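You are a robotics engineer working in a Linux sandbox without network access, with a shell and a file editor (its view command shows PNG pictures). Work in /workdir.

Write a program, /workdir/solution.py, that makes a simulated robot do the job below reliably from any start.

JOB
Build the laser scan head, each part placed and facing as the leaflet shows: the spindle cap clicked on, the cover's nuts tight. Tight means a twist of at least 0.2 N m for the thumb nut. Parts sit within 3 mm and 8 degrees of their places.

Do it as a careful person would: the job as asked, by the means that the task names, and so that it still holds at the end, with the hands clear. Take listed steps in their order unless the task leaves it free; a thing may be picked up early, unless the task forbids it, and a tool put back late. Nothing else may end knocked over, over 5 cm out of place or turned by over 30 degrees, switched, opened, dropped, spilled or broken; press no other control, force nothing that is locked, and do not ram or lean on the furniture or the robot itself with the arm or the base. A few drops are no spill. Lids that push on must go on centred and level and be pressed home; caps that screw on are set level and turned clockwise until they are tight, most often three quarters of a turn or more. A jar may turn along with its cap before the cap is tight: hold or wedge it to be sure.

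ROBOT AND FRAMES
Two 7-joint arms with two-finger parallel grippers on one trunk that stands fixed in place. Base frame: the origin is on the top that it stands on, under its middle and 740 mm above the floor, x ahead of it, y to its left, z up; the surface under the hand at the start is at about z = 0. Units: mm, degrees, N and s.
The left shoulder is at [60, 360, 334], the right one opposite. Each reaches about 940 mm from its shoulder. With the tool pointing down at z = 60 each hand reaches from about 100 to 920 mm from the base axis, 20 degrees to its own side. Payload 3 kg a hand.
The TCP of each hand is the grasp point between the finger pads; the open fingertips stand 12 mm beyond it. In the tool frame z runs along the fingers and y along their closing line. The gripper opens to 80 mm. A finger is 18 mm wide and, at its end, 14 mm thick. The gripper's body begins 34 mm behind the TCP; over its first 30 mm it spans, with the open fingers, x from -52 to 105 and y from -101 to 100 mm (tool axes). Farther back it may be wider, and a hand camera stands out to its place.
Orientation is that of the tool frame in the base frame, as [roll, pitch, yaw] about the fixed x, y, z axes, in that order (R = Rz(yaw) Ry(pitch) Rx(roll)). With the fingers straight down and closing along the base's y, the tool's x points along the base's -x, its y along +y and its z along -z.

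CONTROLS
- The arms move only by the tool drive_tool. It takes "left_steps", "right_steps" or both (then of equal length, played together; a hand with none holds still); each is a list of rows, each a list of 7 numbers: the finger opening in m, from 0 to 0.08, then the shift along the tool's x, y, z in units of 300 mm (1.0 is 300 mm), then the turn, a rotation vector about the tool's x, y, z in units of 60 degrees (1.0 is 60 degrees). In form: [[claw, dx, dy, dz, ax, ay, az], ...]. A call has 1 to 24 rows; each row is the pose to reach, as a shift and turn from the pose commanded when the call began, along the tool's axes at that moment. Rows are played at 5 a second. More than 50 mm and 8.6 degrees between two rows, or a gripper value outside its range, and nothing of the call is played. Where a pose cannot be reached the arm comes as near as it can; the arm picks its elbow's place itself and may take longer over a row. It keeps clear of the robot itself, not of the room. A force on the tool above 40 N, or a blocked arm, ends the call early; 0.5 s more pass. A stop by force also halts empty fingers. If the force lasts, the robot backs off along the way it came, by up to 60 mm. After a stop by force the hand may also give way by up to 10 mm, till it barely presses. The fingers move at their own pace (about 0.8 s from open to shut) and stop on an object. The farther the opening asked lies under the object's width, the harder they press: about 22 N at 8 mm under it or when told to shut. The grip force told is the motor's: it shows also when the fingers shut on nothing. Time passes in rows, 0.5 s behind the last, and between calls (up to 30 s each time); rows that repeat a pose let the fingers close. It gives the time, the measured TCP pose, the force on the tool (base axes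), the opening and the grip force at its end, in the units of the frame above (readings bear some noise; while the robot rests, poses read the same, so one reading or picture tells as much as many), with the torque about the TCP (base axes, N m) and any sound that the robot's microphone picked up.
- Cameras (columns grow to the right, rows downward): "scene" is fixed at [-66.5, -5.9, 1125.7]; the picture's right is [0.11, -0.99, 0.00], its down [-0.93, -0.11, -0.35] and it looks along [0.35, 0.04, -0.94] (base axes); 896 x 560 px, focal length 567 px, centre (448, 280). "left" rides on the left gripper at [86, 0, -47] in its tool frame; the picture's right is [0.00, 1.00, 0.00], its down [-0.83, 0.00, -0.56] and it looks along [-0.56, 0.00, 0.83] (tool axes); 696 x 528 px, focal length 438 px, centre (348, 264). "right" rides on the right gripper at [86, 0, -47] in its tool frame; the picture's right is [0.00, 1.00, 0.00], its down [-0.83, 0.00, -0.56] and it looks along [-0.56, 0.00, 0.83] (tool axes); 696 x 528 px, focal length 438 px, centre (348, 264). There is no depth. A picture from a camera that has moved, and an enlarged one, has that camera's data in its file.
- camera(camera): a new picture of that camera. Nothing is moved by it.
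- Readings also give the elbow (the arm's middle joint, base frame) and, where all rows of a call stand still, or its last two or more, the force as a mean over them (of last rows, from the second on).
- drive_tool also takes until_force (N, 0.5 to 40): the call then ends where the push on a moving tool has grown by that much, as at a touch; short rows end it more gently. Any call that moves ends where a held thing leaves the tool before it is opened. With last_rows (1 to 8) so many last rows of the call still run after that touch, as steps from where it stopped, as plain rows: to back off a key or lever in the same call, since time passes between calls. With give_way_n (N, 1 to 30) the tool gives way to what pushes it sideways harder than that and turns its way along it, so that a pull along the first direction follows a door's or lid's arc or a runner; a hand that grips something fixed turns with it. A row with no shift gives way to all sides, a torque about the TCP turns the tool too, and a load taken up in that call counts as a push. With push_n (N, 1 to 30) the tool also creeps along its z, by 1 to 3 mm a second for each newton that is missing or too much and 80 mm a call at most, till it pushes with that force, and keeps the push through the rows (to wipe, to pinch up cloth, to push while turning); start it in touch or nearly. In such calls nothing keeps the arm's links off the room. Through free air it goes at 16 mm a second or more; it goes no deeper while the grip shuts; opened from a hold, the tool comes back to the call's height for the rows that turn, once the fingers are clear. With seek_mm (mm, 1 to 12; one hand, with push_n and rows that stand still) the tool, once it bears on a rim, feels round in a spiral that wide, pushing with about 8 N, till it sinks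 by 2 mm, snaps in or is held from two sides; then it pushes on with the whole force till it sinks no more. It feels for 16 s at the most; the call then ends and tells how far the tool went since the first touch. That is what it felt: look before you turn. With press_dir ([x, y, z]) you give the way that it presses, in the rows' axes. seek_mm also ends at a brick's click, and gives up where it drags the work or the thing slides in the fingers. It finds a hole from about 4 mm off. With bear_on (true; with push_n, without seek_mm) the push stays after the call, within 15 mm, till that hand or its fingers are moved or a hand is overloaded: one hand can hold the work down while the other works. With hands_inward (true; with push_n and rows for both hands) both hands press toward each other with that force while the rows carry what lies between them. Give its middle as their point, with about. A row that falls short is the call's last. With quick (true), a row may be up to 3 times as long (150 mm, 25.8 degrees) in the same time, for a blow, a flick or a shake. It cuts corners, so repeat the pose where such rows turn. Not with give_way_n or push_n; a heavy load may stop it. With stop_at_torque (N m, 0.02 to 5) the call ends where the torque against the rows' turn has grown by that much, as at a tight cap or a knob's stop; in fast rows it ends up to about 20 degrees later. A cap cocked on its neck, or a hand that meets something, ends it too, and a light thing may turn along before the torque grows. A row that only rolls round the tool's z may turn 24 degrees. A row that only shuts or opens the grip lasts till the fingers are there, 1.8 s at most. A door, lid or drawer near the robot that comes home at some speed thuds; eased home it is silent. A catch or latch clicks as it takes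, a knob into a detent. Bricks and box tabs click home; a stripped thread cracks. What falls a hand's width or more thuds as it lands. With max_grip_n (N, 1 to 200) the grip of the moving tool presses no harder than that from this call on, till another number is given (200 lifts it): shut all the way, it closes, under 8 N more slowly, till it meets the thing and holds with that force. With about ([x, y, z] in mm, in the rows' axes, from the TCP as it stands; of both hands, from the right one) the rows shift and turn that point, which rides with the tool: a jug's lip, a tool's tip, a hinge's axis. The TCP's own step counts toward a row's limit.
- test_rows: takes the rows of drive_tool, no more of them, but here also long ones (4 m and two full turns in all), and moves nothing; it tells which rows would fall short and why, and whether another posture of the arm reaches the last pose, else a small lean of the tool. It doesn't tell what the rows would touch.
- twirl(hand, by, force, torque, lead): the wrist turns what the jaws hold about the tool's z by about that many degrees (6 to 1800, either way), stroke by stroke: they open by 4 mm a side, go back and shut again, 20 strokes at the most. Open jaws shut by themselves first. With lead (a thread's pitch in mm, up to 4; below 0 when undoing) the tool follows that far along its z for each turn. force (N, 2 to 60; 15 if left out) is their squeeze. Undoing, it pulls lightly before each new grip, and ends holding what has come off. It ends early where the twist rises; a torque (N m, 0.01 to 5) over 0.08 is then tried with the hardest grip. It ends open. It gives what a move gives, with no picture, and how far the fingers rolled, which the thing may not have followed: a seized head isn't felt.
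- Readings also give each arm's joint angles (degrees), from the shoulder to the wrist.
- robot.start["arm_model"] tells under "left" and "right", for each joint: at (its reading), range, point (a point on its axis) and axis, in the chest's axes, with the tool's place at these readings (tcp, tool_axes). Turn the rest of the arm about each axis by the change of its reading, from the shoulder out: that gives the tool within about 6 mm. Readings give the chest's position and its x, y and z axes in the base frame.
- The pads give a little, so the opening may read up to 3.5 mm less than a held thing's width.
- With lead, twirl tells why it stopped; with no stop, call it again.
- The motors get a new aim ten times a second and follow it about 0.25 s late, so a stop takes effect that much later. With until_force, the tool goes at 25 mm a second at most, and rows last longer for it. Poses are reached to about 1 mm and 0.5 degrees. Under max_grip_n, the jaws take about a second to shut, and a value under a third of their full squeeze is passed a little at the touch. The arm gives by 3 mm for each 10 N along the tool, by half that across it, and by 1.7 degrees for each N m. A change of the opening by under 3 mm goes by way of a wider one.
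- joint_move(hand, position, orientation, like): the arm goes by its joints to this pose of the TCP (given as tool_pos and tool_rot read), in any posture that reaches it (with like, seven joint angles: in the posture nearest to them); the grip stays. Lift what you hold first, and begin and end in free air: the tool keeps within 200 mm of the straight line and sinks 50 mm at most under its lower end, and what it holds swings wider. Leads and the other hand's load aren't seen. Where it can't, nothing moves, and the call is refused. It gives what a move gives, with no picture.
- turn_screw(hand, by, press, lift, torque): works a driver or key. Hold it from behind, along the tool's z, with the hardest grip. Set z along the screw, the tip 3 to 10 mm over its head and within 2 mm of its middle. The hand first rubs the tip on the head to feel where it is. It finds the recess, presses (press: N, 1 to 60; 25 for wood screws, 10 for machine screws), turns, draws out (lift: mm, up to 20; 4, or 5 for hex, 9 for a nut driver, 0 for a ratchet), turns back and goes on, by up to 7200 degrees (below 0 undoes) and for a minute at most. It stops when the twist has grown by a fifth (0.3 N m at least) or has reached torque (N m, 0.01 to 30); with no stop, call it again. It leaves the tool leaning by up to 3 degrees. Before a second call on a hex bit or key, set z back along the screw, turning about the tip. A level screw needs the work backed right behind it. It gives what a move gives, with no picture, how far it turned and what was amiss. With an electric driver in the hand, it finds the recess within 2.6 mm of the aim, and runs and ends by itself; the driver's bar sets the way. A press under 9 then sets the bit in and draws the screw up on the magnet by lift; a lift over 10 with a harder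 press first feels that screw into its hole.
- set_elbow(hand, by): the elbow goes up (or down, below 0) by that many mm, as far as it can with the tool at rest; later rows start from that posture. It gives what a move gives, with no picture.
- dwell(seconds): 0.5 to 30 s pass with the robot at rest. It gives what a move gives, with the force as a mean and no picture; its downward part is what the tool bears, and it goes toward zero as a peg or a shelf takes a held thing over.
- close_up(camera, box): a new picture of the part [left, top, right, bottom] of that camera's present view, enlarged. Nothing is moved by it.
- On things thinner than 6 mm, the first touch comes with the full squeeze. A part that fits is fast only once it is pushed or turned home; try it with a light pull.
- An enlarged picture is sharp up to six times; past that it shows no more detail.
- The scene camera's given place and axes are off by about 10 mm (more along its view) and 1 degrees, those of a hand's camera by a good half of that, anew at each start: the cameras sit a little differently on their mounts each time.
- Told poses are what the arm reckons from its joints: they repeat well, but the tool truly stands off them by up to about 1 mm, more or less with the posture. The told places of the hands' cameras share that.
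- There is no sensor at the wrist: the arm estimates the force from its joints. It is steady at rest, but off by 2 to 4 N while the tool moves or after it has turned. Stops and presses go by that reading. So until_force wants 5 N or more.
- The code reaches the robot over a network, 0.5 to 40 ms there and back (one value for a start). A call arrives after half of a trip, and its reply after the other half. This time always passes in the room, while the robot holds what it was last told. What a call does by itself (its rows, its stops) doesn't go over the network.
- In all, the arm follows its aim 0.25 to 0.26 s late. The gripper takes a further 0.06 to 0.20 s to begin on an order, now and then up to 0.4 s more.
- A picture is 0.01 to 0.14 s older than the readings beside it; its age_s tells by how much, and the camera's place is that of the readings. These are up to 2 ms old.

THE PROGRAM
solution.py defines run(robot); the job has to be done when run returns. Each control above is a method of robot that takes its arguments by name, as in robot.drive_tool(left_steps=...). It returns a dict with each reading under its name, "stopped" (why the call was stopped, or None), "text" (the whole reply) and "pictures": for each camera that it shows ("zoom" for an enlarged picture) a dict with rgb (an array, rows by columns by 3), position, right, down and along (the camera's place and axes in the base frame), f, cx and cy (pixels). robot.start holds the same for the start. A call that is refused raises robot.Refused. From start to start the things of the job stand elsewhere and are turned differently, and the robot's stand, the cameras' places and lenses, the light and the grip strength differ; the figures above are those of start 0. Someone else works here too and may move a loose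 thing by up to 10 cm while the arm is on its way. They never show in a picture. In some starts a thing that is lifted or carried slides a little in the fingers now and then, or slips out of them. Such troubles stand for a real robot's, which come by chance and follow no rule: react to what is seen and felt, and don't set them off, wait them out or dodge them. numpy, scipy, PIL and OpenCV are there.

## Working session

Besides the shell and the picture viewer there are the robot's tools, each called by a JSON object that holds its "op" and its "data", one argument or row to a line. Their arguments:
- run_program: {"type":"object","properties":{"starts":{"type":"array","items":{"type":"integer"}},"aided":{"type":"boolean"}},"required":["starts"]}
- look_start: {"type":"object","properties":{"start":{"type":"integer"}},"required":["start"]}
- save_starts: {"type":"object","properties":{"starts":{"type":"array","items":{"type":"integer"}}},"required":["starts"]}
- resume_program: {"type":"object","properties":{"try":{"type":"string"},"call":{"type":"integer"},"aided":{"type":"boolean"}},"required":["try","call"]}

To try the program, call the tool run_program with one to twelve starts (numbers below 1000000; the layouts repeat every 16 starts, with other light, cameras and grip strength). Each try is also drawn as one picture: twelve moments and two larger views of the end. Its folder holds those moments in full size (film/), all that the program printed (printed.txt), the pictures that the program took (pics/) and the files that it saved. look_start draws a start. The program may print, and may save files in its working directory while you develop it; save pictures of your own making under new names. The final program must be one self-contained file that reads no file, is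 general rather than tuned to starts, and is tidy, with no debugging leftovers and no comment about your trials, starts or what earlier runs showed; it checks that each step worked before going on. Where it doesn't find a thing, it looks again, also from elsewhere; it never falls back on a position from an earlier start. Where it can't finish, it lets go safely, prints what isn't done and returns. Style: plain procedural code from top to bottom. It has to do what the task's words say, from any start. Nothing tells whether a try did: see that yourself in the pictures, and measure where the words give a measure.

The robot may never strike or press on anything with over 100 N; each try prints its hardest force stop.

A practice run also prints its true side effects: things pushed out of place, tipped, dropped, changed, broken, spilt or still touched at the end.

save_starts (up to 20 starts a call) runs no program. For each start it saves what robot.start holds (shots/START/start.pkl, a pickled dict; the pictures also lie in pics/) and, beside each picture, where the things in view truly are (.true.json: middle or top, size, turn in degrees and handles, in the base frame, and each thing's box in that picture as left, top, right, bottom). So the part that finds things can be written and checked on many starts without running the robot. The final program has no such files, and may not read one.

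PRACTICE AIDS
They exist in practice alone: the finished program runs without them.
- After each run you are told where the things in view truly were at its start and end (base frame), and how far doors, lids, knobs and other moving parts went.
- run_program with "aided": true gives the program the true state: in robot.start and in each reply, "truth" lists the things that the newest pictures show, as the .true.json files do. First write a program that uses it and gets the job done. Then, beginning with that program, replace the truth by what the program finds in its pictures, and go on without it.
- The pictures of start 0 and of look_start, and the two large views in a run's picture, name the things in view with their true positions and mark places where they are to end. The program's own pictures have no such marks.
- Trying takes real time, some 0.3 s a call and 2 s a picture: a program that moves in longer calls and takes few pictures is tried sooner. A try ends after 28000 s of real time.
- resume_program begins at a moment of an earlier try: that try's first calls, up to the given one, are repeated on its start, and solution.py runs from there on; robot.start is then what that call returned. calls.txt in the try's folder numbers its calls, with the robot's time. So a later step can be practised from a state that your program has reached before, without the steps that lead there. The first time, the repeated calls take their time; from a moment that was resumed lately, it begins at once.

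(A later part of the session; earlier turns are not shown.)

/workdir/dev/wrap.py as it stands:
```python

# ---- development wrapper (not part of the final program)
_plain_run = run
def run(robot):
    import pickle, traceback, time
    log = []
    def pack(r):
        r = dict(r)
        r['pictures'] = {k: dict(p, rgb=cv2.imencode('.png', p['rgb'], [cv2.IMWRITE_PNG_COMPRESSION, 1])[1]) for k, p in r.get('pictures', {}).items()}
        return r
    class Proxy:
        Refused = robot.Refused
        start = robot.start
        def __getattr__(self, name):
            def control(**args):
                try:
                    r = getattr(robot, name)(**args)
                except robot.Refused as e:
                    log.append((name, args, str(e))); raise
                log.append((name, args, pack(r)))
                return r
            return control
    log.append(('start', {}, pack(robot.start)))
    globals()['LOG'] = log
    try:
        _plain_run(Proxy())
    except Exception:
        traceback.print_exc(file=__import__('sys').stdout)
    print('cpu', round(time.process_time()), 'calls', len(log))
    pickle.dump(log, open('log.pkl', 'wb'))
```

```bash
cd /workdir && ls src dev && wc -l src/* && cat build.sh
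```

```text
dev:
calls.py
colours.npy
colours.py
devlib.py
dims.py
edit.py
kin0.py
lib.py
mk_mounts.py
mounts.pkl
notes.py
odd.py
plan0.py
resume.sh
survey_mounts.pkl
survey_run.py
t1.py
t2.py
t3.py
t_big.py
t_find.py
t_plan.py
t_turn.py
t_why.py
t_why2.py
topmap.py
wrap.py
x1.py
x2.py
x_hand.py
x_resume.py
xlib.py

src:
00_head.py
10_shapes.py
15_things.py
20_edges.py
30_arm.py
40_motion.py
45_views.py
50_search.py
60_survey.py
62_lost.py
65_plans.py
70_handling.py
90_run.py
   84 src/00_head.py
   81 src/10_shapes.py
  152 src/15_things.py
   86 src/20_edges.py
  110 src/30_arm.py
  243 src/40_motion.py
   71 src/45_views.py
  126 src/50_search.py
  183 src/60_survey.py
   61 src/62_lost.py
  232 src/65_plans.py
  356 src/70_handling.py
   41 src/90_run.py
 1826 total
#!/bin/bash
# ./build.sh [dev|final] [extra file]
cd /workdir
if [ "$1" = final ]; then cat src/*.py | grep -v '# DEV$' > solution.py; else cat src/*.py dev/notes.py $2 dev/wrap.py > solution.py; fi
python -c "import ast;ast.parse(open('solution.py').read())" && wc -l solution.py
```

```bash
cd /workdir && cat src/70_handling.py src/90_run.py
```

```text
# ---------------------------------------------------------------- picking parts up

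def find_again(cell, view, name, expected):
    """Looks for a part round the pose where it was last seen. Returns its pose or None."""
    kind = kind_of(name)
    model, upright = MODELS[kind], tilt_of(expected) < 4
    yaws = np.arange(0, 360 / SYMMETRY[kind], 200 / model["radius"]) if upright else (-7, 0, 7)
    middle = (*expected[:2, 3], 15 + max(0, apply(expected, HULLS[kind])[:, 2].min() - 2))
    (score, placed), = search([view], [(model, [turn(z=yaw) @ shift(*-expected[:2, 3]) @ expected for yaw in yaws])], middle, 20, 1.2)
    if placed is None:
        return None
    placed, quality = fit(model, [view], placed, (4, 4, 0.5, 0.05, 0.05, 8), CLOSING_IN, screens(cell, name), pose(placed[:3, 3]))
    note("find again", name, round(score), round(quality, 2), against(cell, name, placed))  # DEV
    if upright and kind in ("spindle cap", "thumb nut"):
        placed = pose(placed[:3, 3], expected[:3, :3])
    return nearest_like(kind, placed, expected) if (score > 0 or middle[2] > 20) and quality > 0.45 else None


def come_down(cell, plan):
    """Brings the open fingers to their place at a part, which is looked for anew on the way. Tells whether they are there."""
    name, hand, grip, things = plan["name"], plan["hand"], plan["grip"], cell["things"]
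    planned = things[name] @ grip
    hovering = shift(*plan["back"]) @ planned
    park(cell, other(hand))
    set_fingers(cell, hand, plan["width"] + OPEN_BY)
    if not (travel(cell, hand, plan["posture"], hovering) and can_glide(cell, hand, planned)):
        note("REFUSED pick", cell["readings"]["stopped"])  # DEV
        cell["refused"].append((hand, planned))
        return False
    for share in (0.55, 0):
        things[name] = find_again(cell, take_view(cell, hand), name, things[name])
        if things[name] is None or max(gap(things[name] @ grip, planned)) > 8:
            break
        if glide(cell, hand, shift(*share * plan["back"]) @ things[name] @ grip, 15, until_force=12)["stopped"]:
            note("STOPPED at grip", np.array(gap(tool_pose(cell, hand), things[name] @ grip)))  # DEV
            cell["refused"].append((hand, planned))
            break
    else:
        return True
    if things[name] is None:
        del things[name]
    glide(cell, hand, hovering)
    return False


def holds(cell, hand):
    """Tells whether the fingers still have their part; if not, it counts as lost."""
    if cell["held"][hand] and abs(grip_width(cell, hand) - cell["widths"][hand]) > 3.5:
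        note("LOST", cell["held"][hand][0], grip_width(cell, hand), cell["readings"]["stopped"], cell["readings"].get("heard"))  # DEV
        checkpoint(cell)  # DEV
        cell["held"][hand] = None
    return cell["held"][hand] is not None


def pick(cell, plan):
    """Takes a part off the bench as planned. Tells whether the hand has it."""
    name, hand = plan["name"], plan["hand"]
    if not come_down(cell, plan):
        return False
    set_fingers(cell, hand, 0)
    tool = tool_pose(cell, hand)
    hold = inverse(tool) @ cell["things"].pop(name)
    off = hold @ plan["grip"]
    cell["held"][hand] = (name, nudge((0, -off[1, 3], 0, *-turn_vector(off) * (1, 0, 1))) @ hold)
    cell["widths"][hand] = plan["width"] - 0.7
    note("shut", grip_width(cell, hand), "of", plan["width"], cell["readings"][hand + "_gripper_force"])  # DEV
    if not holds(cell, hand):
        set_fingers(cell, hand, plan["width"] + OPEN_BY)
    for target in shifted(tool, plan["way"]):
        glide(cell, hand, target)
    note("lifted", grip_width(cell, hand), cell["readings"][hand + "_wrist_force"], cell["readings"]["stopped"])  # DEV
    return holds(cell, hand)


def push(cell, plan):
    """Pushes the cover along the bench as planned."""
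    if come_down(cell, plan):
        hand = plan["hand"]
        glide(cell, hand, shift(*plan["way"][0]) @ tool_pose(cell, hand), 5, until_force=15)
        glide(cell, hand, shift(*-4 * unit(plan["way"][0])) @ tool_pose(cell, hand))
        glide(cell, hand, shift(*UP) @ tool_pose(cell, hand))
        cell["things"][plan["name"]] = plan["goal"]


# ---------------------------------------------------------------- watching a held part

def measure_chassis(cell, view, spread):
    """The chassis' pose in a close view, or None."""
    known = cell["things"]["chassis"]
    placed, quality = fit(MODELS["chassis"], [view], level(known, known[2, 3]), spread, CLOSING_IN, screens(cell, "chassis"))
    note("chassis", round(quality, 2), (inverse(known) @ placed)[:3, 3], turn_vector(inverse(known) @ placed))  # DEV
    return placed if quality > 0.5 else None


def follow_chassis(cell, view):
    placed = measure_chassis(cell, view, (2, 2, 0.7, 0.1, 0.1, 0.7))
    if placed is not None:
        set_chassis(cell, placed)
    return placed is not None


def measure_hold(cell, hand, views):
    """Measures how the part sits in the fingers, also if it has slid. Tells whether it was found there."""
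    name, hold = cell["held"][hand]
    model, tool, hiding = MODELS[kind_of(name)], tool_pose(cell, hand), screens(cell, name)
    firm = (1.5, 0.7, 1, 0.4, 0.7, 0.6) if name == "clear cover" else (0.4, 0.7, 0.4, 0.4, 0.4, 0.8)
    placed, quality = fit(model, views, tool @ hold, firm, CLOSING_IN[2 * (name != "clear cover"):], hiding, tool)
    if quality < 0.85:
        slid, better = max((fit(model, views, tool @ nudge((x, 0, z, 0, angle, 0)) @ hold, (2, 0.5, 2, 0.4, 4, 0.8), CLOSING_IN, hiding, tool)
                            for x in (-4, 0, 4) for z in (0, 5) for angle in (-8, 0, 8)), key=lambda r: r[1])
        if better > quality + 0.15:
            note("SLID", round(quality, 2), round(better, 2))  # DEV
            placed, quality = slid, better
    change = inverse(tool) @ placed @ inverse(hold)  # DEV
    note("hold", round(quality, 2), change[:3, 3], turn_vector(change), against(cell, name, placed))  # DEV
    cell["held"][hand] = (name, inverse(tool) @ placed)
    return quality > 0.3


def bring_watcher(cell, hand, points):
    """Takes a free hand to where its camera sees these points past the other arm."""
    scene, options = surroundings(cell, ["chassis", *cell["built"]]), []
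    for side in range(0, 360, 20):
        for lean in (-15, 5):
            tool = looking_at(points.mean(0), side, 340, lean)
            rays = np.linspace(points, apply(tool, LENS), 30).reshape(1, -1, 3)
            sight = min(body_distance(cell, hand, PARKED, rays, np.full(rays.shape[1], -1))[0], scene.query(rays)[0].min())
            if sight > 5:
                cost, posture = free_posture(cell, hand, tool)
                options += [(cost + 3 * abs(tool[:3, 0] @ unit(points[1] - points[0])), posture, tool)] if np.isfinite(cost) else []
    return any(travel(cell, hand, posture, tool) for _, posture, tool in sorted(options, key=lambda option: option[0])[:5])


def take_bearings(cell, hand, watched):
    """Measures the chassis and the held part, if watched also through the other hand's camera. Tells whether both were found."""
    views = [take_view(cell, hand)]
    found = follow_chassis(cell, views[0])
    if watched:
        view = take_sharp_view(cell, other(hand))
        seen = measure_chassis(cell, view, (2, 2, 2, 0.3, 0.3, 0.5))
        if seen is not None:
            view["camera"] = cell["things"]["chassis"] @ inverse(seen) @ view["camera"]
            views, found = views + [view], True
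    return measure_hold(cell, hand, views) and found


# ---------------------------------------------------------------- setting parts down

# The height at which a part first meets what guides it, where that is not a pocket's rim.
ENTRIES = {"polygon mirror": SPINDLE_TOP, "spindle cap": SPINDLE_TOP, "clear cover": STUD_TOP, "thumb nut": STUD_TOP}


def carry(cell, hand, goals):
    """Carries the held part to above the easiest of these poses. Returns that pose or None."""
    name, hold = cell["held"][hand]
    scene, opening = surroundings(cell), grip_width(cell, hand) + LOOSEN_BY
    stances = [(*stance(cell, hand, scene, way_down(name, goal @ inverse(hold)), opening), goal) for goal in goals]
    for cost, posture, goal in sorted(stances, key=lambda r: r[0])[:3]:
        if np.isfinite(cost):
            arrived = travel(cell, hand, posture, shift(*UP) @ goal @ inverse(hold))
            if not holds(cell, hand):
                return None
            if arrived and can_glide(cell, hand, goal @ inverse(hold)):
                return goal
            note("REFUSED carry", cell["readings"]["stopped"])  # DEV
            cell["refused"].append((hand, goal @ inverse(hold)))
    return None


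def let_go(cell, hand, placed):
    name, _ = cell["held"][hand]
    set_fingers(cell, hand, max(cell["opening"][hand], cell["widths"][hand] + LOOSEN_BY + 1))
    cell["held"][hand], cell["things"][name] = None, placed
    glide(cell, hand, shift(*UP) @ tool_pose(cell, hand))


def set_down(cell, hand, goals):
    """Sets the held part on the bench. Tells whether it did."""
    hold = cell["held"][hand][1]
    goal = carry(cell, hand, goals)
    if goal is None:
        return False
    measure_hold(cell, hand, [take_view(cell, hand)])
    tool = goal @ inverse(cell["held"][hand][1])
    if hand_clearance(cell, surroundings(cell), tool, grip_width(cell, hand) + LOOSEN_BY) < 2:
        tool = goal @ inverse(hold)
    glide(cell, hand, shift(z=20) @ tool, until_force=15)
    reply = glide(cell, hand, shift(z=-1) @ tool, 3, until_force=8)
    note("stood", reply["stopped"] is not None, tool_pose(cell, hand)[:3, 3] - tool[:3, 3], reply[hand + "_wrist_force"])  # DEV
    if not holds(cell, hand):
        return False
    let_go(cell, hand, goal)
    return True


def put_back(cell, hand, origin):
    """Frees the hand of a part that could not be seated: it goes back to where it came from, or else to a free spot."""
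    name = cell["held"][hand][0]
    glide(cell, hand, shift(z=max(0, 170 - tool_pose(cell, hand)[2, 3])) @ tool_pose(cell, hand))
    park(cell, other(hand))
    rest = lying(kind_of(name), origin) if tilt_of(origin) > 8 else np.eye(4)
    for goals in [[origin]] * (apply(origin, HULLS[kind_of(name)])[:, 2].min() < 5) + [
            [goal @ rest for goal in spot] for spot in free_spots(cell, name, origin[:3, 3])]:
        if holds(cell, hand):
            set_down(cell, hand, goals)


def press_home(cell, hand, tool, kind):
    """Lowers the held part into its place; tool is where the tool then stands. Tells whether it got there."""
    force, beyond = (29, 11) if kind == "spindle cap" else (10, 1.5)
    height = np.inf
    for _ in range(4):
        reply = glide(cell, hand, shift(z=-beyond) @ tool, 2, until_force=force)
        before, height = height, tool_pose(cell, hand)[2, 3] - tool[2, 3]
        note("down", reply["stopped"] is not None, tool_pose(cell, hand)[:3, 3] - tool[:3, 3], reply[hand + "_wrist_force"], reply.get("heard"))  # DEV
        if "snap" in str(reply.get("heard")) if kind == "spindle cap" else height < 1.6:
            return True
        if height > before - 0.3 or not holds(cell, hand):
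            break
    if kind == "spindle cap" or not holds(cell, hand):
        return False
    call(cell, "drive_tool", **{hand + "_steps": [[0] * 7] * 2}, push_n=10, seek_mm=4, press_dir=(-tool[2, :3]).tolist())
    note("SEEK", cell["readings"]["stopped"], tool_pose(cell, hand)[:3, 3] - tool[:3, 3])  # DEV
    return tool_pose(cell, hand)[2, 3] - tool[2, 3] < 1.6


def roll_room(cell, hand, tool):
    """How far the hand can roll about its axis from this pose: degrees back and forth."""
    scene, ends = surroundings(cell, ["chassis", *cell["built"]]), []
    low, high = cell["arms"][hand]["range"][6] + (10, -10) - joints_now(cell, hand)[6]
    for step in (-5, 5):
        angle = 0
        while low < angle + step < high and abs(angle) < 140 and hand_clearance(cell, scene, tool @ turn(z=angle + step), 40) > 5:
            angle += step
        ends.append(angle)
    return max(ends[0], min(ends[1], 70) - 140), min(ends[1], max(ends[0], -70) + 140)


def stroke(cell, hand, opening, angle, stride, **options):
    """Sets the fingers and then rolls the tool about its axis, by stride degrees a row."""
    cell["opening"][hand] = opening
    rolls = np.linspace(0, angle, int(abs(angle) / stride) + 2).tolist()
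    return call(cell, "drive_tool", **{hand + "_steps": [[opening / 1000, 0, 0, 0, 0, 0, roll / 60] for roll in rolls]}, **options)


def screw_down(cell, hand, tool):
    """Sets the held nut on its stud and turns it, stroke by stroke; tool is where the tool stands when the nut is down.

    Tells whether the twist rose as that of a tight nut does, in two strokes running.
    """
    def roll():
        return turn_vector(inverse(tool) @ tool_pose(cell, hand))[2]

    back, forth = roll_room(cell, hand, tool)
    glide(cell, hand, shift(z=2) @ tool, 1.5, until_force=6)
    note("on stud", back, forth, tool_pose(cell, hand)[:3, 3] - tool[:3, 3])  # DEV
    stroke(cell, hand, 0, forth, 10)
    rolled, stops = forth, 0
    while rolled < 2500 and stops < 2:
        stroke(cell, hand, 38, back - roll(), 22)
        if gap(tool_pose(cell, hand), tool)[0] > 0.8:
            glide(cell, hand, tool @ turn(z=back))
        reply = stroke(cell, hand, 0, forth - back, 22) if rolled < 1600 else stroke(cell, hand, 0, forth - back, 7, stop_at_torque=0.35)
        rolled += max(roll() - back, 20)
        stops = stops + 1 if reply["stopped"] and rolled > 1800 else 0
        if reply["stopped"] or rolled > 1700: note("stroke", round(rolled), round(roll() - back), (reply["stopped"] or "")[30:70], tool_pose(cell, hand)[:3, 3] - tool[:3, 3], reply[hand + "_moment"][2], grip_width(cell, hand), reply.get("heard"))  # DEV
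        if grip_width(cell, hand) < 20:
            return False
    return stops == 2


def is_home(cell, name, placed):
    home = cell["things"]["chassis"] @ HOMES[name]
    distance, angle = gap(placed, nearest_like(kind_of(name), home, placed))
    return distance < 2.5 and (tilt_of(placed) if SYMMETRY[kind_of(name)] > 2 else angle) < 5


def looks_seated(cell, hand, name):
    """Checks by eye a part that the hand has just left in its place."""
    view = take_view(cell, hand)
    home = inverse(cell["things"]["chassis"]) @ cell["things"][name]
    follow_chassis(cell, view)
    home = cell["things"]["chassis"] @ home
    placed, quality = fit(MODELS[kind_of(name)], [view], home, (1.5, 1.5, 1.5, 1.5, 1.5, 2), CLOSING_IN, screens(cell, name))
    note("seated", round(quality, 2), (inverse(home) @ placed)[:3, 3], turn_vector(inverse(home) @ placed), against(cell, name))  # DEV
    return quality > 0.4 and is_home(cell, name, placed)


def seat(cell, hand):
    """Carries the held part to its place on the chassis and sets it in. Tells whether it is there."""
    name, things = cell["held"][hand][0], cell["things"]
    kind = kind_of(name)
    goal = carry(cell, hand, like_poses(kind, things["chassis"] @ HOMES[name]))
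    if goal is None:
        return False
    home = inverse(things["chassis"]) @ goal
    entry = ENTRIES.get(kind, RIM_TOP) - home[2, 3]

    def tool_at(height):
        return shift(z=height) @ things["chassis"] @ home @ inverse(cell["held"][hand][1])

    def lower_to(height, watched):
        if not (holds(cell, hand) and take_bearings(cell, hand, watched)):
            return False
        if kind == "thumb nut" and (tilt_of(cell["held"][hand][1]) < 176 or np.linalg.norm(cell["held"][hand][1][:2, 3]) > 2):
            return False
        return not glide(cell, hand, tool_at(height), until_force=15)["stopped"] and holds(cell, hand)

    watched = False
    if kind == "clear cover":
        glide(cell, hand, tool_at(45), until_force=15)
        watched = bring_watcher(cell, other(hand), apply(goal, [(x, 0, 25) for x in (-STUD_X, STUD_X)]))
    for _ in range(3):
        if not (lower_to(entry + 10, watched) and lower_to(entry + 3, watched)):
            return False
        felt = screw_down(cell, hand, tool_at(0)) if kind == "thumb nut" else press_home(cell, hand, tool_at(0), kind)
        if kind == "thumb nut" or felt and holds(cell, hand):
            let_go(cell, hand, things["chassis"] @ home)
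            return looks_seated(cell, hand, name) or felt and kind in ("spindle cap", "thumb nut")
        glide(cell, hand, shift(z=entry + 25) @ tool_pose(cell, hand))
    return False


def install(cell, name):
    """Gets one part into its place, whatever happens to it on the way. Tells whether it is there."""
    things = cell["things"]
    for _ in range(12):
        if name not in things and not any(locate(cell, name) for _ in range(3)):
            return False
        if name != "spindle cap" and is_home(cell, name, things[name]):
            return True
        checkpoint(cell)  # DEV
        plan = next_move(cell, name)
        note("PLAN", name, plan and (plan["name"], plan["hand"], plan["deed"], float(round(plan["cost"], 1)), round(float(plan["width"]), 1), round(tilt_of(plan["grip"])), plan["posture"].round().tolist()))  # DEV
        if plan is None:
            cell["refused"].clear()
            del things[name]
        elif plan["deed"] == "push":
            push(cell, plan)
        else:
            hand, origin = plan["hand"], things[plan["name"]]
            if not pick(cell, plan):
                continue
            if plan["deed"] == "seat" and seat(cell, hand):
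                return True
            if plan["deed"] != "seat" and set_down(cell, hand, [plan["goal"]]):
                if plan["deed"] == "turn":
                    inspect(cell, name, (*apply(plan["goal"], WEIGHTS[kind_of(name)])[:2], 15))
                continue
            if holds(cell, hand):
                put_back(cell, hand, origin)
            if holds(cell, hand):
                return False
            things.pop(name, None)
    return False

# ---------------------------------------------------------------- the job

def set_up(robot):
    """All that the program knows. Until the room has been seen, it is taken to be as tight as it could be."""
    start = robot.start
    cell = {"robot": robot, "readings": start, "things": {}, "built": [], "rounds": 0,
            "arms": {hand: read_arm(start, hand) for hand in HANDS}, "held": dict.fromkeys(HANDS), "widths": {},
            "opening": dict.fromkeys(HANDS, 80.0), "mounts": {hand: np.eye(4) for hand in HANDS},
            "offsets": {hand: camera_offset(start, hand) for hand in HANDS},
            "picture size": {hand: start["pictures"][hand]["rgb"].shape[:2] for hand in HANDS},
            "walls": [np.array([0, 1, 0, 490.0]), np.array([-1, 0, 0, 750.0])], "refused": []}
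    collars = [prism(ring(101) + arm["shoulder"][:2], (32, 150)) for arm in cell["arms"].values()]
    stand = build([(corners, GREY) for corners in stand_solids(cell) + collars], 4.0)
    cell["stand"] = np.vstack([stand["points"], stand["skin"]])
    return cell


def raise_hands(cell):
    for hand in HANDS:
        glide(cell, hand, shift(z=400 - tool_pose(cell, hand)[2, 3]) @ tool_pose(cell, hand), 40)


def build_up(cell):
    """Installs the parts in the leaflet's order, up to the first that fails."""
    for name in [name for name in HOMES if name not in cell["built"]]:
        if not install(cell, name):
            return
        cell["built"].append(name)
        set_chassis(cell, cell["things"]["chassis"])


def run(robot):
    cell = set_up(robot)
    raise_hands(cell)
    if get_bearings(cell):
        build_up(cell)
    for hand in HANDS:
        park(cell, hand)
    left = [name for name in HOMES if name not in cell["built"]]
    print("Not done: " + ", ".join(left) if left else "The scan head is built.")
```

```bash
cd /workdir && cat src/00_head.py src/10_shapes.py src/15_things.py src/20_edges.py
```

```text
"""Builds the laser scan head with two arms, guided by the hand cameras.

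Lengths are in mm and angles in degrees. A pose is a 4x4 matrix; where nothing else is said, it is
given in the robot's base frame.
"""
import cv2
import numpy as np
from scipy import fft, ndimage
from scipy.optimize import least_squares
from scipy.spatial import ConvexHull, cKDTree
from scipy.spatial.transform import Rotation

HANDS = ("left", "right")


# ---------------------------------------------------------------- poses

def pose(position=(0, 0, 0), rotation=None):
    matrix = np.eye(4)
    matrix[:3, 3] = position
    if rotation is not None:
        matrix[:3, :3] = rotation
    return matrix


def shift(x=0.0, y=0.0, z=0.0):
    return pose((x, y, z))


def turn(x=0.0, y=0.0, z=0.0):
    """The pose that turns about this rotation vector."""
    return pose(rotation=cv2.Rodrigues(np.radians([float(x), float(y), float(z)]))[0])


def nudge(numbers):
    """The pose of a shift (three numbers) and a turn (three more)."""
    return shift(*numbers[:3]) @ turn(*numbers[3:])


def inverse(matrix):
    return pose(-matrix[:3, :3].T @ matrix[:3, 3], matrix[:3, :3].T)


def apply(matrix, points):
    return np.asarray(points) @ matrix[:3, :3].T + matrix[:3, 3]


def turn_vector(matrix):
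    return Rotation.from_matrix(matrix[:3, :3]).as_rotvec(degrees=True)


def gap(a, b):
    """How far two poses lie apart: (mm, degrees)."""
    return np.linalg.norm(a[:3, 3] - b[:3, 3]), np.linalg.norm(turn_vector(inverse(a) @ b))


def blend(a, b, share):
    between = inverse(a) @ b
    return a @ shift(*between[:3, 3] * share) @ turn(*turn_vector(between) * share)


def yaw_of(matrix):
    return np.degrees(np.arctan2(matrix[1, 0], matrix[0, 0]))


def tilt_of(matrix):
    return np.degrees(np.arccos(np.clip(matrix[2, 2], -1, 1)))


def facing(matrix, wanted):
    """The pose turned about the upright through the origin till it is most like the wanted one."""
    between = wanted[:3, :3] @ matrix[:3, :3].T
    return turn(z=np.degrees(np.arctan2(between[1, 0] - between[0, 1], between[0, 0] + between[1, 1]))) @ matrix


def downward(position, yaw, lean=0.0):
    """A tool pose with the fingers down and its x toward yaw; a lean above 0 raises the camera's side."""
    return shift(*position) @ turn(z=yaw) @ turn(x=180) @ turn(y=lean)


def unit(vectors):
    vectors = np.asarray(vectors, float)
    return vectors / np.maximum(np.linalg.norm(vectors, axis=-1, keepdims=True), 1e-12)

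# ---------------------------------------------------------------- shapes

BLACK, WHITE, RED, BRASS, GREY, MIRROR, SMOOTH_BLACK = range(7)
BALL_POINTS = 1.08 * unit([(a, b, c) for a in (-1, 0, 1) for b in (-1, 0, 1) for c in (-1, 0, 1) if a or b or c])


def box(x, y, z):
    return np.array([(a, b, c) for a in x for b in y for c in z], float)


def bevelled_box(x, y, z, bevel):
    return np.vstack([box(*(np.add(span, (cut, -cut)) for span, cut in zip((x, y, z), cuts))) for cuts in bevel * (1 - np.eye(3))])


def ring(radius, count=24, start=0.0):
    angles = np.radians(start + np.arange(count) * 360 / count)
    return radius * np.c_[np.cos(angles), np.sin(angles)]


def prism(outline, levels, axis=2):
    """Corners of an outline that is drawn out along an axis; the outline lies in the two other axes."""
    return np.vstack([np.insert(np.array(outline, float), axis, level, 1) for level in levels])


def build(solids, spacing=2.0):
    """A model of a thing from convex solids (corners, colour): planes, points on edges, points on faces."""
    planes, starts, edges, skin = [], [], [], []
    for corners, colour in solids:
        hull = ConvexHull(corners)
        starts.append(sum(map(len, planes)))
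        planes.append(np.unique(hull.equations.round(5) + 0.0, axis=0))
        for face, (simplex, neighbours) in enumerate(zip(hull.simplices, hull.neighbors)):
            normal = hull.equations[face, :3]
            a, b, c = corners[simplex]
            count = np.linalg.norm(np.cross(b - a, c - a)) / 2 / (1.6 * spacing) ** 2
            for k in range(int(count + (face * 0.618) % 1)):
                u, v = (0.5 + (k + face) * 0.7549) % 1, (0.5 + (k + face) * 0.5698) % 1
                u, v = (1 - u, 1 - v) if u + v > 1 else (u, v)
                skin.append((*(a + u * (b - a) + v * (c - a)), *normal, colour))
            for k, other in enumerate(neighbours):
                beside = hull.equations[other, :3]
                a, b = corners[np.delete(simplex, k)]
                length = np.linalg.norm(b - a)
                if other > face and normal @ beside < 0.9999 and length > 0.6:
                    count = max(1, round(length / spacing))
                    for share in (np.arange(count) + 0.5) / count:
                        edges.append((*(a + share * (b - a)), *(b - a) / length, *normal, *beside, length / count, colour))
    edges, skin = np.array(edges), np.array(skin)
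    corners = np.vstack([c for c, _ in solids])
    return {"planes": np.vstack(planes), "starts": np.array(starts), "corners": corners, "solids": [c for c, _ in solids],
            "points": edges[:, :3], "tangents": edges[:, 3:6], "faces": edges[:, 6:12].reshape(-1, 2, 3),
            "lengths": edges[:, 12], "colours": edges[:, 13].astype(int),
            "skin": skin[:, :3], "skin normals": skin[:, 3:6], "skin colours": skin[:, 6].astype(int),
            "patch": (1.6 * spacing) ** 2, "middle": (corners.min(0) + corners.max(0)) / 2, "radius": np.linalg.norm(np.ptp(corners, axis=0)) / 2}


def distances(model, points):
    """About how far points, given in the model's frame, lie outside it."""
    return np.maximum.reduceat(points @ model["planes"][:, :3].T + model["planes"][:, 3], model["starts"], 1).min(1)


def hidden(model, points, eye):
    """Which points the model hides from the eye; all in the model's frame."""
    rays = unit(eye - points).astype(np.float32)
    planes = model["planes"].astype(np.float32)
    outside = points.astype(np.float32) @ planes[:, :3].T + planes[:, 3] + 0.02
    rate = rays @ planes[:, :3].T
    with np.errstate(divide="ignore", invalid="ignore"):
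        reach = -outside / rate
    enter = np.maximum.reduceat(np.where(rate < 0, reach, 0), model["starts"], 1)
    leave = np.minimum.reduceat(np.where(rate >= 0, reach, 1e6), model["starts"], 1)
    return (leave > np.maximum(enter, 0)).any(1)


def shown_edges(model, eye):
    """Indices of the edge points that the eye sees: sharp edges, and blunt ones where they are the outline."""
    facing = np.einsum("nk,nfk->nf", unit(eye - model["points"]), model["faces"]) > 0.0
    sharp = ((model["faces"][:, 0] * model["faces"][:, 1]).sum(1) < 0.8) & (model["colours"] != SMOOTH_BLACK)
    shown = np.flatnonzero((facing.sum(1) == 1) | (sharp & facing.all(1)))
    return shown[~hidden(model, model["points"][shown], eye)]

# ---------------------------------------------------------------- the things of the job

PLATE_TOP, RIM_TOP, HUB_TOP, SPINDLE_TOP, POST_TOP, STUD_TOP = 14, 22, 32, 57, 62, 72
POLYGON_HEIGHT, COVER_THICKNESS, STUD_X = 14, 4, 128
SPINDLE = (80, -36)

# Middle of each pocket on the chassis and half the footprint of its part. Parts face along the chassis' x.
POCKETS = {"laser module": (-88, 50, 20, 13), "corner mirror": (90, 50, 13, 13), "collimator lens": (-32, 50, 7, 16),
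           "slit plate": (6, 50, 7, 16), "beam shaper": (44, 50, 7, 16), "scan lens": (12, -36, 8, 28),
           "sloped mirror": (-42, -36, 11, 25), "beam sensor": (-94, -50, 9, 11)}


def block(half_x, half_y, height):
    return box((-half_x, half_x), (-half_y, half_y), (1, height))


def pocket_walls(x, y, half_x, half_y):
    section = [(0.4, PLATE_TOP), (0.4, RIM_TOP - 1.3), (1.6, RIM_TOP), (4.4, RIM_TOP), (4.4, PLATE_TOP)]
    signs = [(1, 1), (-1, 1), (-1, -1), (1, -1)]
    return [(np.array([(x + a * (half_x + out), y + b * (half_y + out), z) for a, b in pair for out, z in section]), GREY)
            for pair in zip(signs, signs[1:] + signs[:1])]


def chassis_solids():
    solids = [(box((-139.7, 139.7), (-84.7, 84.7), (2.8, PLATE_TOP)), WHITE)]
    for pocket in POCKETS.values():
        solids += pocket_walls(*pocket)
    for x in (-STUD_X, STUD_X):
        solids += [(prism(ring(5.5, 6, 30) + (x, y), (PLATE_TOP, POST_TOP)), BRASS) for y in (-73, 0, 73)]
        solids.append((np.vstack([prism(ring(2.9, 12) + (x, 0), (POST_TOP, STUD_TOP - 1.5)),
                                  prism(ring(2, 12) + (x, 0), (STUD_TOP,))]), WHITE))
    return solids + [(prism(ring(17.9) + SPINDLE, (PLATE_TOP, 27.8)), BLACK),
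                     (prism(ring(11) + SPINDLE, (27.8, HUB_TOP)), BLACK),
                     (np.vstack([prism(ring(4, 12) + SPINDLE, (HUB_TOP, 51)), prism(ring(1.5, 12) + SPINDLE, (SPINDLE_TOP,))]), WHITE)]


def part_solids():
    arch = [(-16, 1), (16, 1)] + [(16 * np.cos(a), 25 + 16 * np.sin(a)) for a in np.linspace(0, np.pi, 13)]
    lens = [(side * (8 - 5 * y * y), 28 * y) for side in (-1, 1) for y in np.linspace(-1, 1, 11)]
    slope = [(x + out, 25 - x + out) for x in (-9.2, 9.2) for out in (0, 0.6)]
    return {
        "laser module": [(block(20, 13, 37), BLACK), (prism(ring(8) + (0, 25), (20, 29.6), 0), BRASS),
                         (prism([(-10, 15.7), (10, 15.7), (0, 33.7)], (-13.1, -13), 1), WHITE)]
        + [(box((x - 0.9, x + 0.9), (-13, 13), (37, 41)), BLACK) for x in -17 + 6.6 * np.arange(6)],
        "corner mirror": [(block(13, 13, 12), WHITE), (prism([(13, 13), (-13, 13), (13, -13)], (12, 40)), BLACK),
                          (apply(turn(z=45), box((-0.8, 0), (-15, 15), (13, 37))), MIRROR)],
        "collimator lens": [(prism(arch, (-7, 7), 0), BLACK), (prism(ring(11.1) + (0, 25), (-7.1, 7.1), 0), WHITE)],
        "slit plate": [(block(7, 16, 42), WHITE), (box((-7.1, 7.1), (-8.1, 8.1), (23.3, 26.6)), BLACK)],
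        "beam shaper": [(block(7, 16, 36), RED), (box((-7.3, 7.3), (-11, 11), (20.1, 30.2)), WHITE)],
        "polygon mirror": [(prism(ring(27, 6, 30), (0, POLYGON_HEIGHT)), MIRROR),
                           (prism(ring(4.35, 16), (-0.1, POLYGON_HEIGHT + 0.1)), BLACK)],
        "spindle cap": [(prism(ring(10), (0, 14)), RED), (prism(ring(4.3, 16), (-0.1, 0)), BLACK)],
        "scan lens": [(block(8, 28, 14), RED), (prism(lens, (14, 35)), WHITE)],
        "sloped mirror": [(prism([(-11, 1), (11, 1), (11, 14), (-11, 36)], (-25, 25), 1), BLACK),
                          (prism(slope, (-23, 23), 1), MIRROR)],
        "beam sensor": [(block(9, 11, 32), WHITE), (prism(ring(6) + (0, 24), (9, 14.6), 0), BLACK)],
        "clear cover": [(bevelled_box((-40, 40), (-8, 8), (COVER_THICKNESS, 24), 2.7), SMOOTH_BLACK)]
        + [(prism(ring(radius, 16) + (x, 0), (COVER_THICKNESS - 0.1, COVER_THICKNESS + lift)), colour)
           for x in (-STUD_X, STUD_X) for radius, lift, colour in ((7.3, 0, BLACK), (3.8, 0.1, MIRROR))],
        "thumb nut": [(prism(ring(13.3), (6, 18)), BLACK), (prism(ring(9.5), (0, 6)), BRASS),
                      (prism(ring(3.3, 16), (-0.1, 18.1)), BLACK)]}


MODELS = {kind: build(solids) for kind, solids in part_solids().items()}
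MODELS["chassis"] = build(chassis_solids(), 3.0)
MODELS["leaflet"] = build([(prism([(-96, 2), (-92, 0), (42, 263), (38, 265)], (-210, 210), 0), WHITE)], 8.0)


# Points all over each thing, to keep clear of. The cover's plate hardly shows in pictures, so its model lacks it.
BODIES = {kind: np.vstack([model["points"], model["skin"]]) for kind, model in MODELS.items()}
BODIES["clear cover"] = np.vstack([BODIES["clear cover"], box(np.linspace(-140, 140, 41), np.linspace(-85, 85, 25), (0, COVER_THICKNESS))])
HULLS = {kind: body[ConvexHull(body).vertices] for kind, body in BODIES.items()}

# Where each part belongs on the chassis, in the leaflet's order.
HOMES = {kind: shift(*POCKETS[kind][:2], PLATE_TOP) for kind in ("laser module", "corner mirror", "collimator lens", "slit plate", "beam shaper")}
HOMES |= {"polygon mirror": shift(*SPINDLE, HUB_TOP), "spindle cap": shift(*SPINDLE, HUB_TOP + POLYGON_HEIGHT)}
HOMES |= {kind: shift(*POCKETS[kind][:2], PLATE_TOP) for kind in ("beam sensor", "sloped mirror", "scan lens")}
HOMES |= {"clear cover": shift(z=POST_TOP), "thumb nut 1": shift(STUD_X, 0, POST_TOP + COVER_THICKNESS),
          "thumb nut 2": shift(-STUD_X, 0, POST_TOP + COVER_THICKNESS)}

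# How each part can be gripped: what speaks against it, the place of the TCP, the direction of the tool's x, and the width.
GRIPS = {"laser module": [(0, (1, 0, 30), 0, 26), (3, (4.8, 0, 30), 90, 49.6)],
         "corner mirror": [(0, (7.5, 0, 30), 0, 26), (0, (0, 7.5, 30), 90, 26), (1, (6.2, 6.2, 30), 135, 19.2)],
         "collimator lens": [(0, (0, 0, 28), 0, 32), (1, (0, 0, 29), 90, 14)],
         "slit plate": [(0, (0, 0, 30), 0, 32), (1, (0, 0, 30), 90, 14)],
         "beam shaper": [(0, (0, 0, 29), 0, 32), (1, (0, 0, 29), 90, 14)],
         "polygon mirror": [(0, (0, 0, 14.5), 90, 46.8)], "spindle cap": [(0, (0, 0, 15), 0, 20)],
         "beam sensor": [(0, (0, 0, 29), 0, 22), (3, (2.8, 0, 29), 90, 23.6)],
         "sloped mirror": [(0, (-3, 0, 28), 0, 50), (4, (0, 0, 14.5), 90, 22), (6, (0, 14, 14.5), 90, 22), (6, (0, -14, 14.5), 90, 22)],
         "scan lens": [(0, (0, 0, 29), 0, 56), (3, (0, 0, 17), 90, 16)],
         "clear cover": [(0, (0, 0, 19), 0, 16), (3, (24, 0, 19), 0, 16), (3, (-24, 0, 19), 0, 16)], "thumb nut": [(0, (0, 0, 17), 0, 25.5)]}

# Into how many like views a thing falls when it is turned about its upright axis.
SYMMETRY = {"laser module": 1, "corner mirror": 1, "collimator lens": 2, "slit plate": 2, "beam shaper": 2, "polygon mirror": 6,
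            "spindle cap": 16, "beam sensor": 1, "sloped mirror": 1, "scan lens": 2, "clear cover": 2, "thumb nut": 20, "chassis": 1}
SMALL_PARTS = [kind for kind in SYMMETRY if kind not in ("clear cover", "chassis")]


def kind_of(name):
    return name.rstrip(" 12")


def standing(kind, step):
    return [turn(z=yaw) for yaw in np.arange(0, 360 / SYMMETRY[kind], step)]


def like_poses(kind, placed):
    """The poses in which a thing looks as it does in this one."""
    return [placed @ turn(z=360 * k / SYMMETRY[kind]) for k in range(SYMMETRY[kind])]


def nearest_like(kind, placed, wanted):
    return min(like_poses(kind, placed), key=lambda like: gap(like, wanted)[1])


def lying(kind, turned):
    """The pose of a part that is turned so, with its middle above the origin and its lowest point on the bench."""
    return shift(*-apply(turned, MODELS[kind]["middle"])[:2], -apply(turned, HULLS[kind])[:, 2].min()) @ turned


def centre_of_mass(model):
    grid = box(*np.linspace(model["corners"].min(0), model["corners"].max(0), 20).T)
    return grid[distances(model, grid) < 0.01].mean(0)


def weight_height(kind, ups):
    """How high a part's weight lies above the bench when these directions of its own point up."""
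    return ((WEIGHTS[kind] - HULLS[kind]) @ unit(ups).T).max(0)


def rests(kind):
    """The poses in which a part can come to rest, the upright one first."""
    found = [np.eye(4)]
    for up in sorted(-ConvexHull(HULLS[kind]).equations[:, :3], key=lambda up: weight_height(kind, [up])[0]):
        steady = weight_height(kind, up + 0.22 * BALL_POINTS).min() > weight_height(kind, [up])[0] - 0.01
        known = any(like[2, :3] @ up > 0.96 for rest in found for like in like_poses(kind, rest))
        if steady and not known and kind != "clear cover" and (kind != "polygon mirror" or up[2] > -0.9):
            found.append(lying(kind, turn(x=np.degrees(np.arccos(up[2]))) @ turn(z=np.degrees(np.arctan2(up[0], up[1])))))
    return found


def settles_in(kind, up):
    """The rest into which a part falls for sure when it is let go with this direction upward, and by what angle."""
    rest = max((like for rest in RESTS[kind] for like in like_poses(kind, rest)), key=lambda like: like[2, :3] @ up)
    angle = np.arccos(min(rest[2, :3] @ up, 1))
    sweep = np.linspace(0, 1.3 * angle + 0.17, 8)[:, None]
    heights = weight_height(kind, np.cos(sweep) * rest[2, :3] + np.sin(sweep) * unit(up - np.cos(angle) * rest[2, :3]))
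    return (rest if angle < 0.04 or np.diff(heights).min() > 0 else None), np.degrees(angle)


WEIGHTS = {kind: centre_of_mass(MODELS[kind]) for kind in GRIPS}
RESTS = {kind: rests(kind) for kind in GRIPS}
# ---------------------------------------------------------------- fitting models to the edges in pictures

def project(view, points):
    """Pixels of points that are given in the camera's frame."""
    return points[..., :2] / np.maximum(points[..., 2:], 1.0) * view["f"] + view["centre"]


def sample(image, pixels):
    flat = pixels.reshape(len(pixels), -1, 2).astype(np.float32)
    values = cv2.remap(image, flat, None, cv2.INTER_LINEAR, borderMode=cv2.BORDER_REPLICATE)
    return values.reshape(*pixels.shape[:-1], *image.shape[2:])


def edge_points(view, model, placed, screens=()):
    """The edge points of a model at this pose that show in the view, with their pixels and normals there.

    screens are (model, pose) of things that may hide it.
    """
    placed = inverse(view["camera"]) @ placed
    shown = shown_edges(model, inverse(placed)[:3, 3])
    points = apply(placed, model["points"][shown])
    pixels = project(view, points)
    height, width = view["image"].shape[:2]
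    keep = (points[:, 2] > 20) & (pixels > 3).all(1) & (pixels < (width - 4, height - 4)).all(1)
    keep[keep] = view["clear"][pixels[keep, 1].astype(int), pixels[keep, 0].astype(int)] > 0
    for screen, where in screens:
        if keep.any():
            back = inverse(where) @ view["camera"]
            keep[keep] = ~hidden(screen, apply(back, points[keep]), back[:3, 3])
    along = project(view, points + 0.1 * model["tangents"][shown] @ placed[:3, :3].T) - pixels
    keep &= np.linalg.norm(along, axis=1) > 0.02 * view["f"] / points[:, 2]
    along = unit(along[keep])
    return shown[keep], pixels[keep], np.c_[-along[:, 1], along[:, 0]]


def edges_across(view, pixels, normals, reach):
    """Up to three edges that cross each normal: their offsets from the pixel and their strengths (0 to 1)."""
    offsets = np.arange(-int(reach) - 3, int(reach) + 3.1, 0.5)
    along = np.c_[normals[:, 1], -normals[:, 0]]
    line = pixels[:, None] + offsets[:, None] * normals[:, None]
    profile = sum(sample(view["image"], line + side * along[:, None]) for side in (-1.5, 0, 1.5)) / 3
    step = np.linalg.norm(profile[:, 4:] - profile[:, :-4], axis=2)
    level = np.linalg.norm(profile[:, 2:-2], axis=2)
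    before, here, after = step[:, :-2], step[:, 1:-1], step[:, 2:]
    contrast = np.where((here > before) & (here >= after), here / (view["noise"] + 0.04 * level[:, 1:-1]), 0)
    best = np.argsort(-contrast, 1)[:, :3]
    before, here, after, contrast = (np.take_along_axis(a, best, 1) for a in (before, here, after, contrast))
    fine = 0.25 * (after - before) / np.maximum(2 * here - before - after, 1e-3)
    return offsets[3:-3][best] + np.clip(fine, -0.25, 0.25), contrast ** 2 / (contrast ** 2 + 4) * (contrast > 0.8)


def fit(model, views, start, spread, reaches, screens=(), pivot=None):
    """Moves a model from the pose start till it lies on the edges in the views.

    spread tells how far it may be expected to shift along and turn about the axes of the pose pivot (by default,
    its own), reaches how far to search (mm) in each round. Returns the pose, and the share of its edges that were found.
    """
    pivot = start if pivot is None else pivot
    spread, numbers = np.array(spread, float), np.zeros(6)

    def place(values):
        return pivot @ nudge(values) @ inverse(pivot) @ start

    for reach in reaches:
        found = []
        for view in views:
            shown, pixels, normals = edge_points(view, model, place(numbers), screens)
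            if len(shown) > 3:
                points = [apply(inverse(view["camera"]) @ place(numbers + little), model["points"][shown]) for little in np.eye(6) / 100]
                width = np.clip(reach * view["f"] / np.median(points[0][:, 2]), 1.5, 40)
                slopes = ((project(view, np.array(points)) - pixels) * normals).sum(2).T * 100
                found.append((slopes, *edges_across(view, pixels, normals, width), np.full(len(shown), width)))
        if not found:
            return start, 0.0
        slopes, offsets, strengths, widths = (np.concatenate(column) for column in zip(*found))
        change = np.zeros(6)
        for share in (0.6, 0.45, 0.35, 0.3, 0.3):
            misses = offsets - (slopes @ change)[:, None]
            blur = np.maximum(share * widths, 0.6)
            belief = strengths * np.exp(-0.5 * (misses / blur[:, None]) ** 2)
            weights = belief / (belief.sum(1, keepdims=True) + 0.15) / blur[:, None] ** 2 / 4
            firmness = slopes.T @ (slopes * weights.sum(1)[:, None]) + np.diag(spread ** -2.0)
            change += np.linalg.solve(firmness, slopes.T @ (weights * misses).sum(1) - (numbers + change) / spread ** 2)
        numbers = numbers + change
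    near = np.abs(offsets - (slopes @ change)[:, None]) < np.maximum(1.0, 0.5 * widths[:, None])
    return place(numbers), float(np.minimum(1, 2 * (strengths * near).max(1)).sum() / (len(near) + 5))
```

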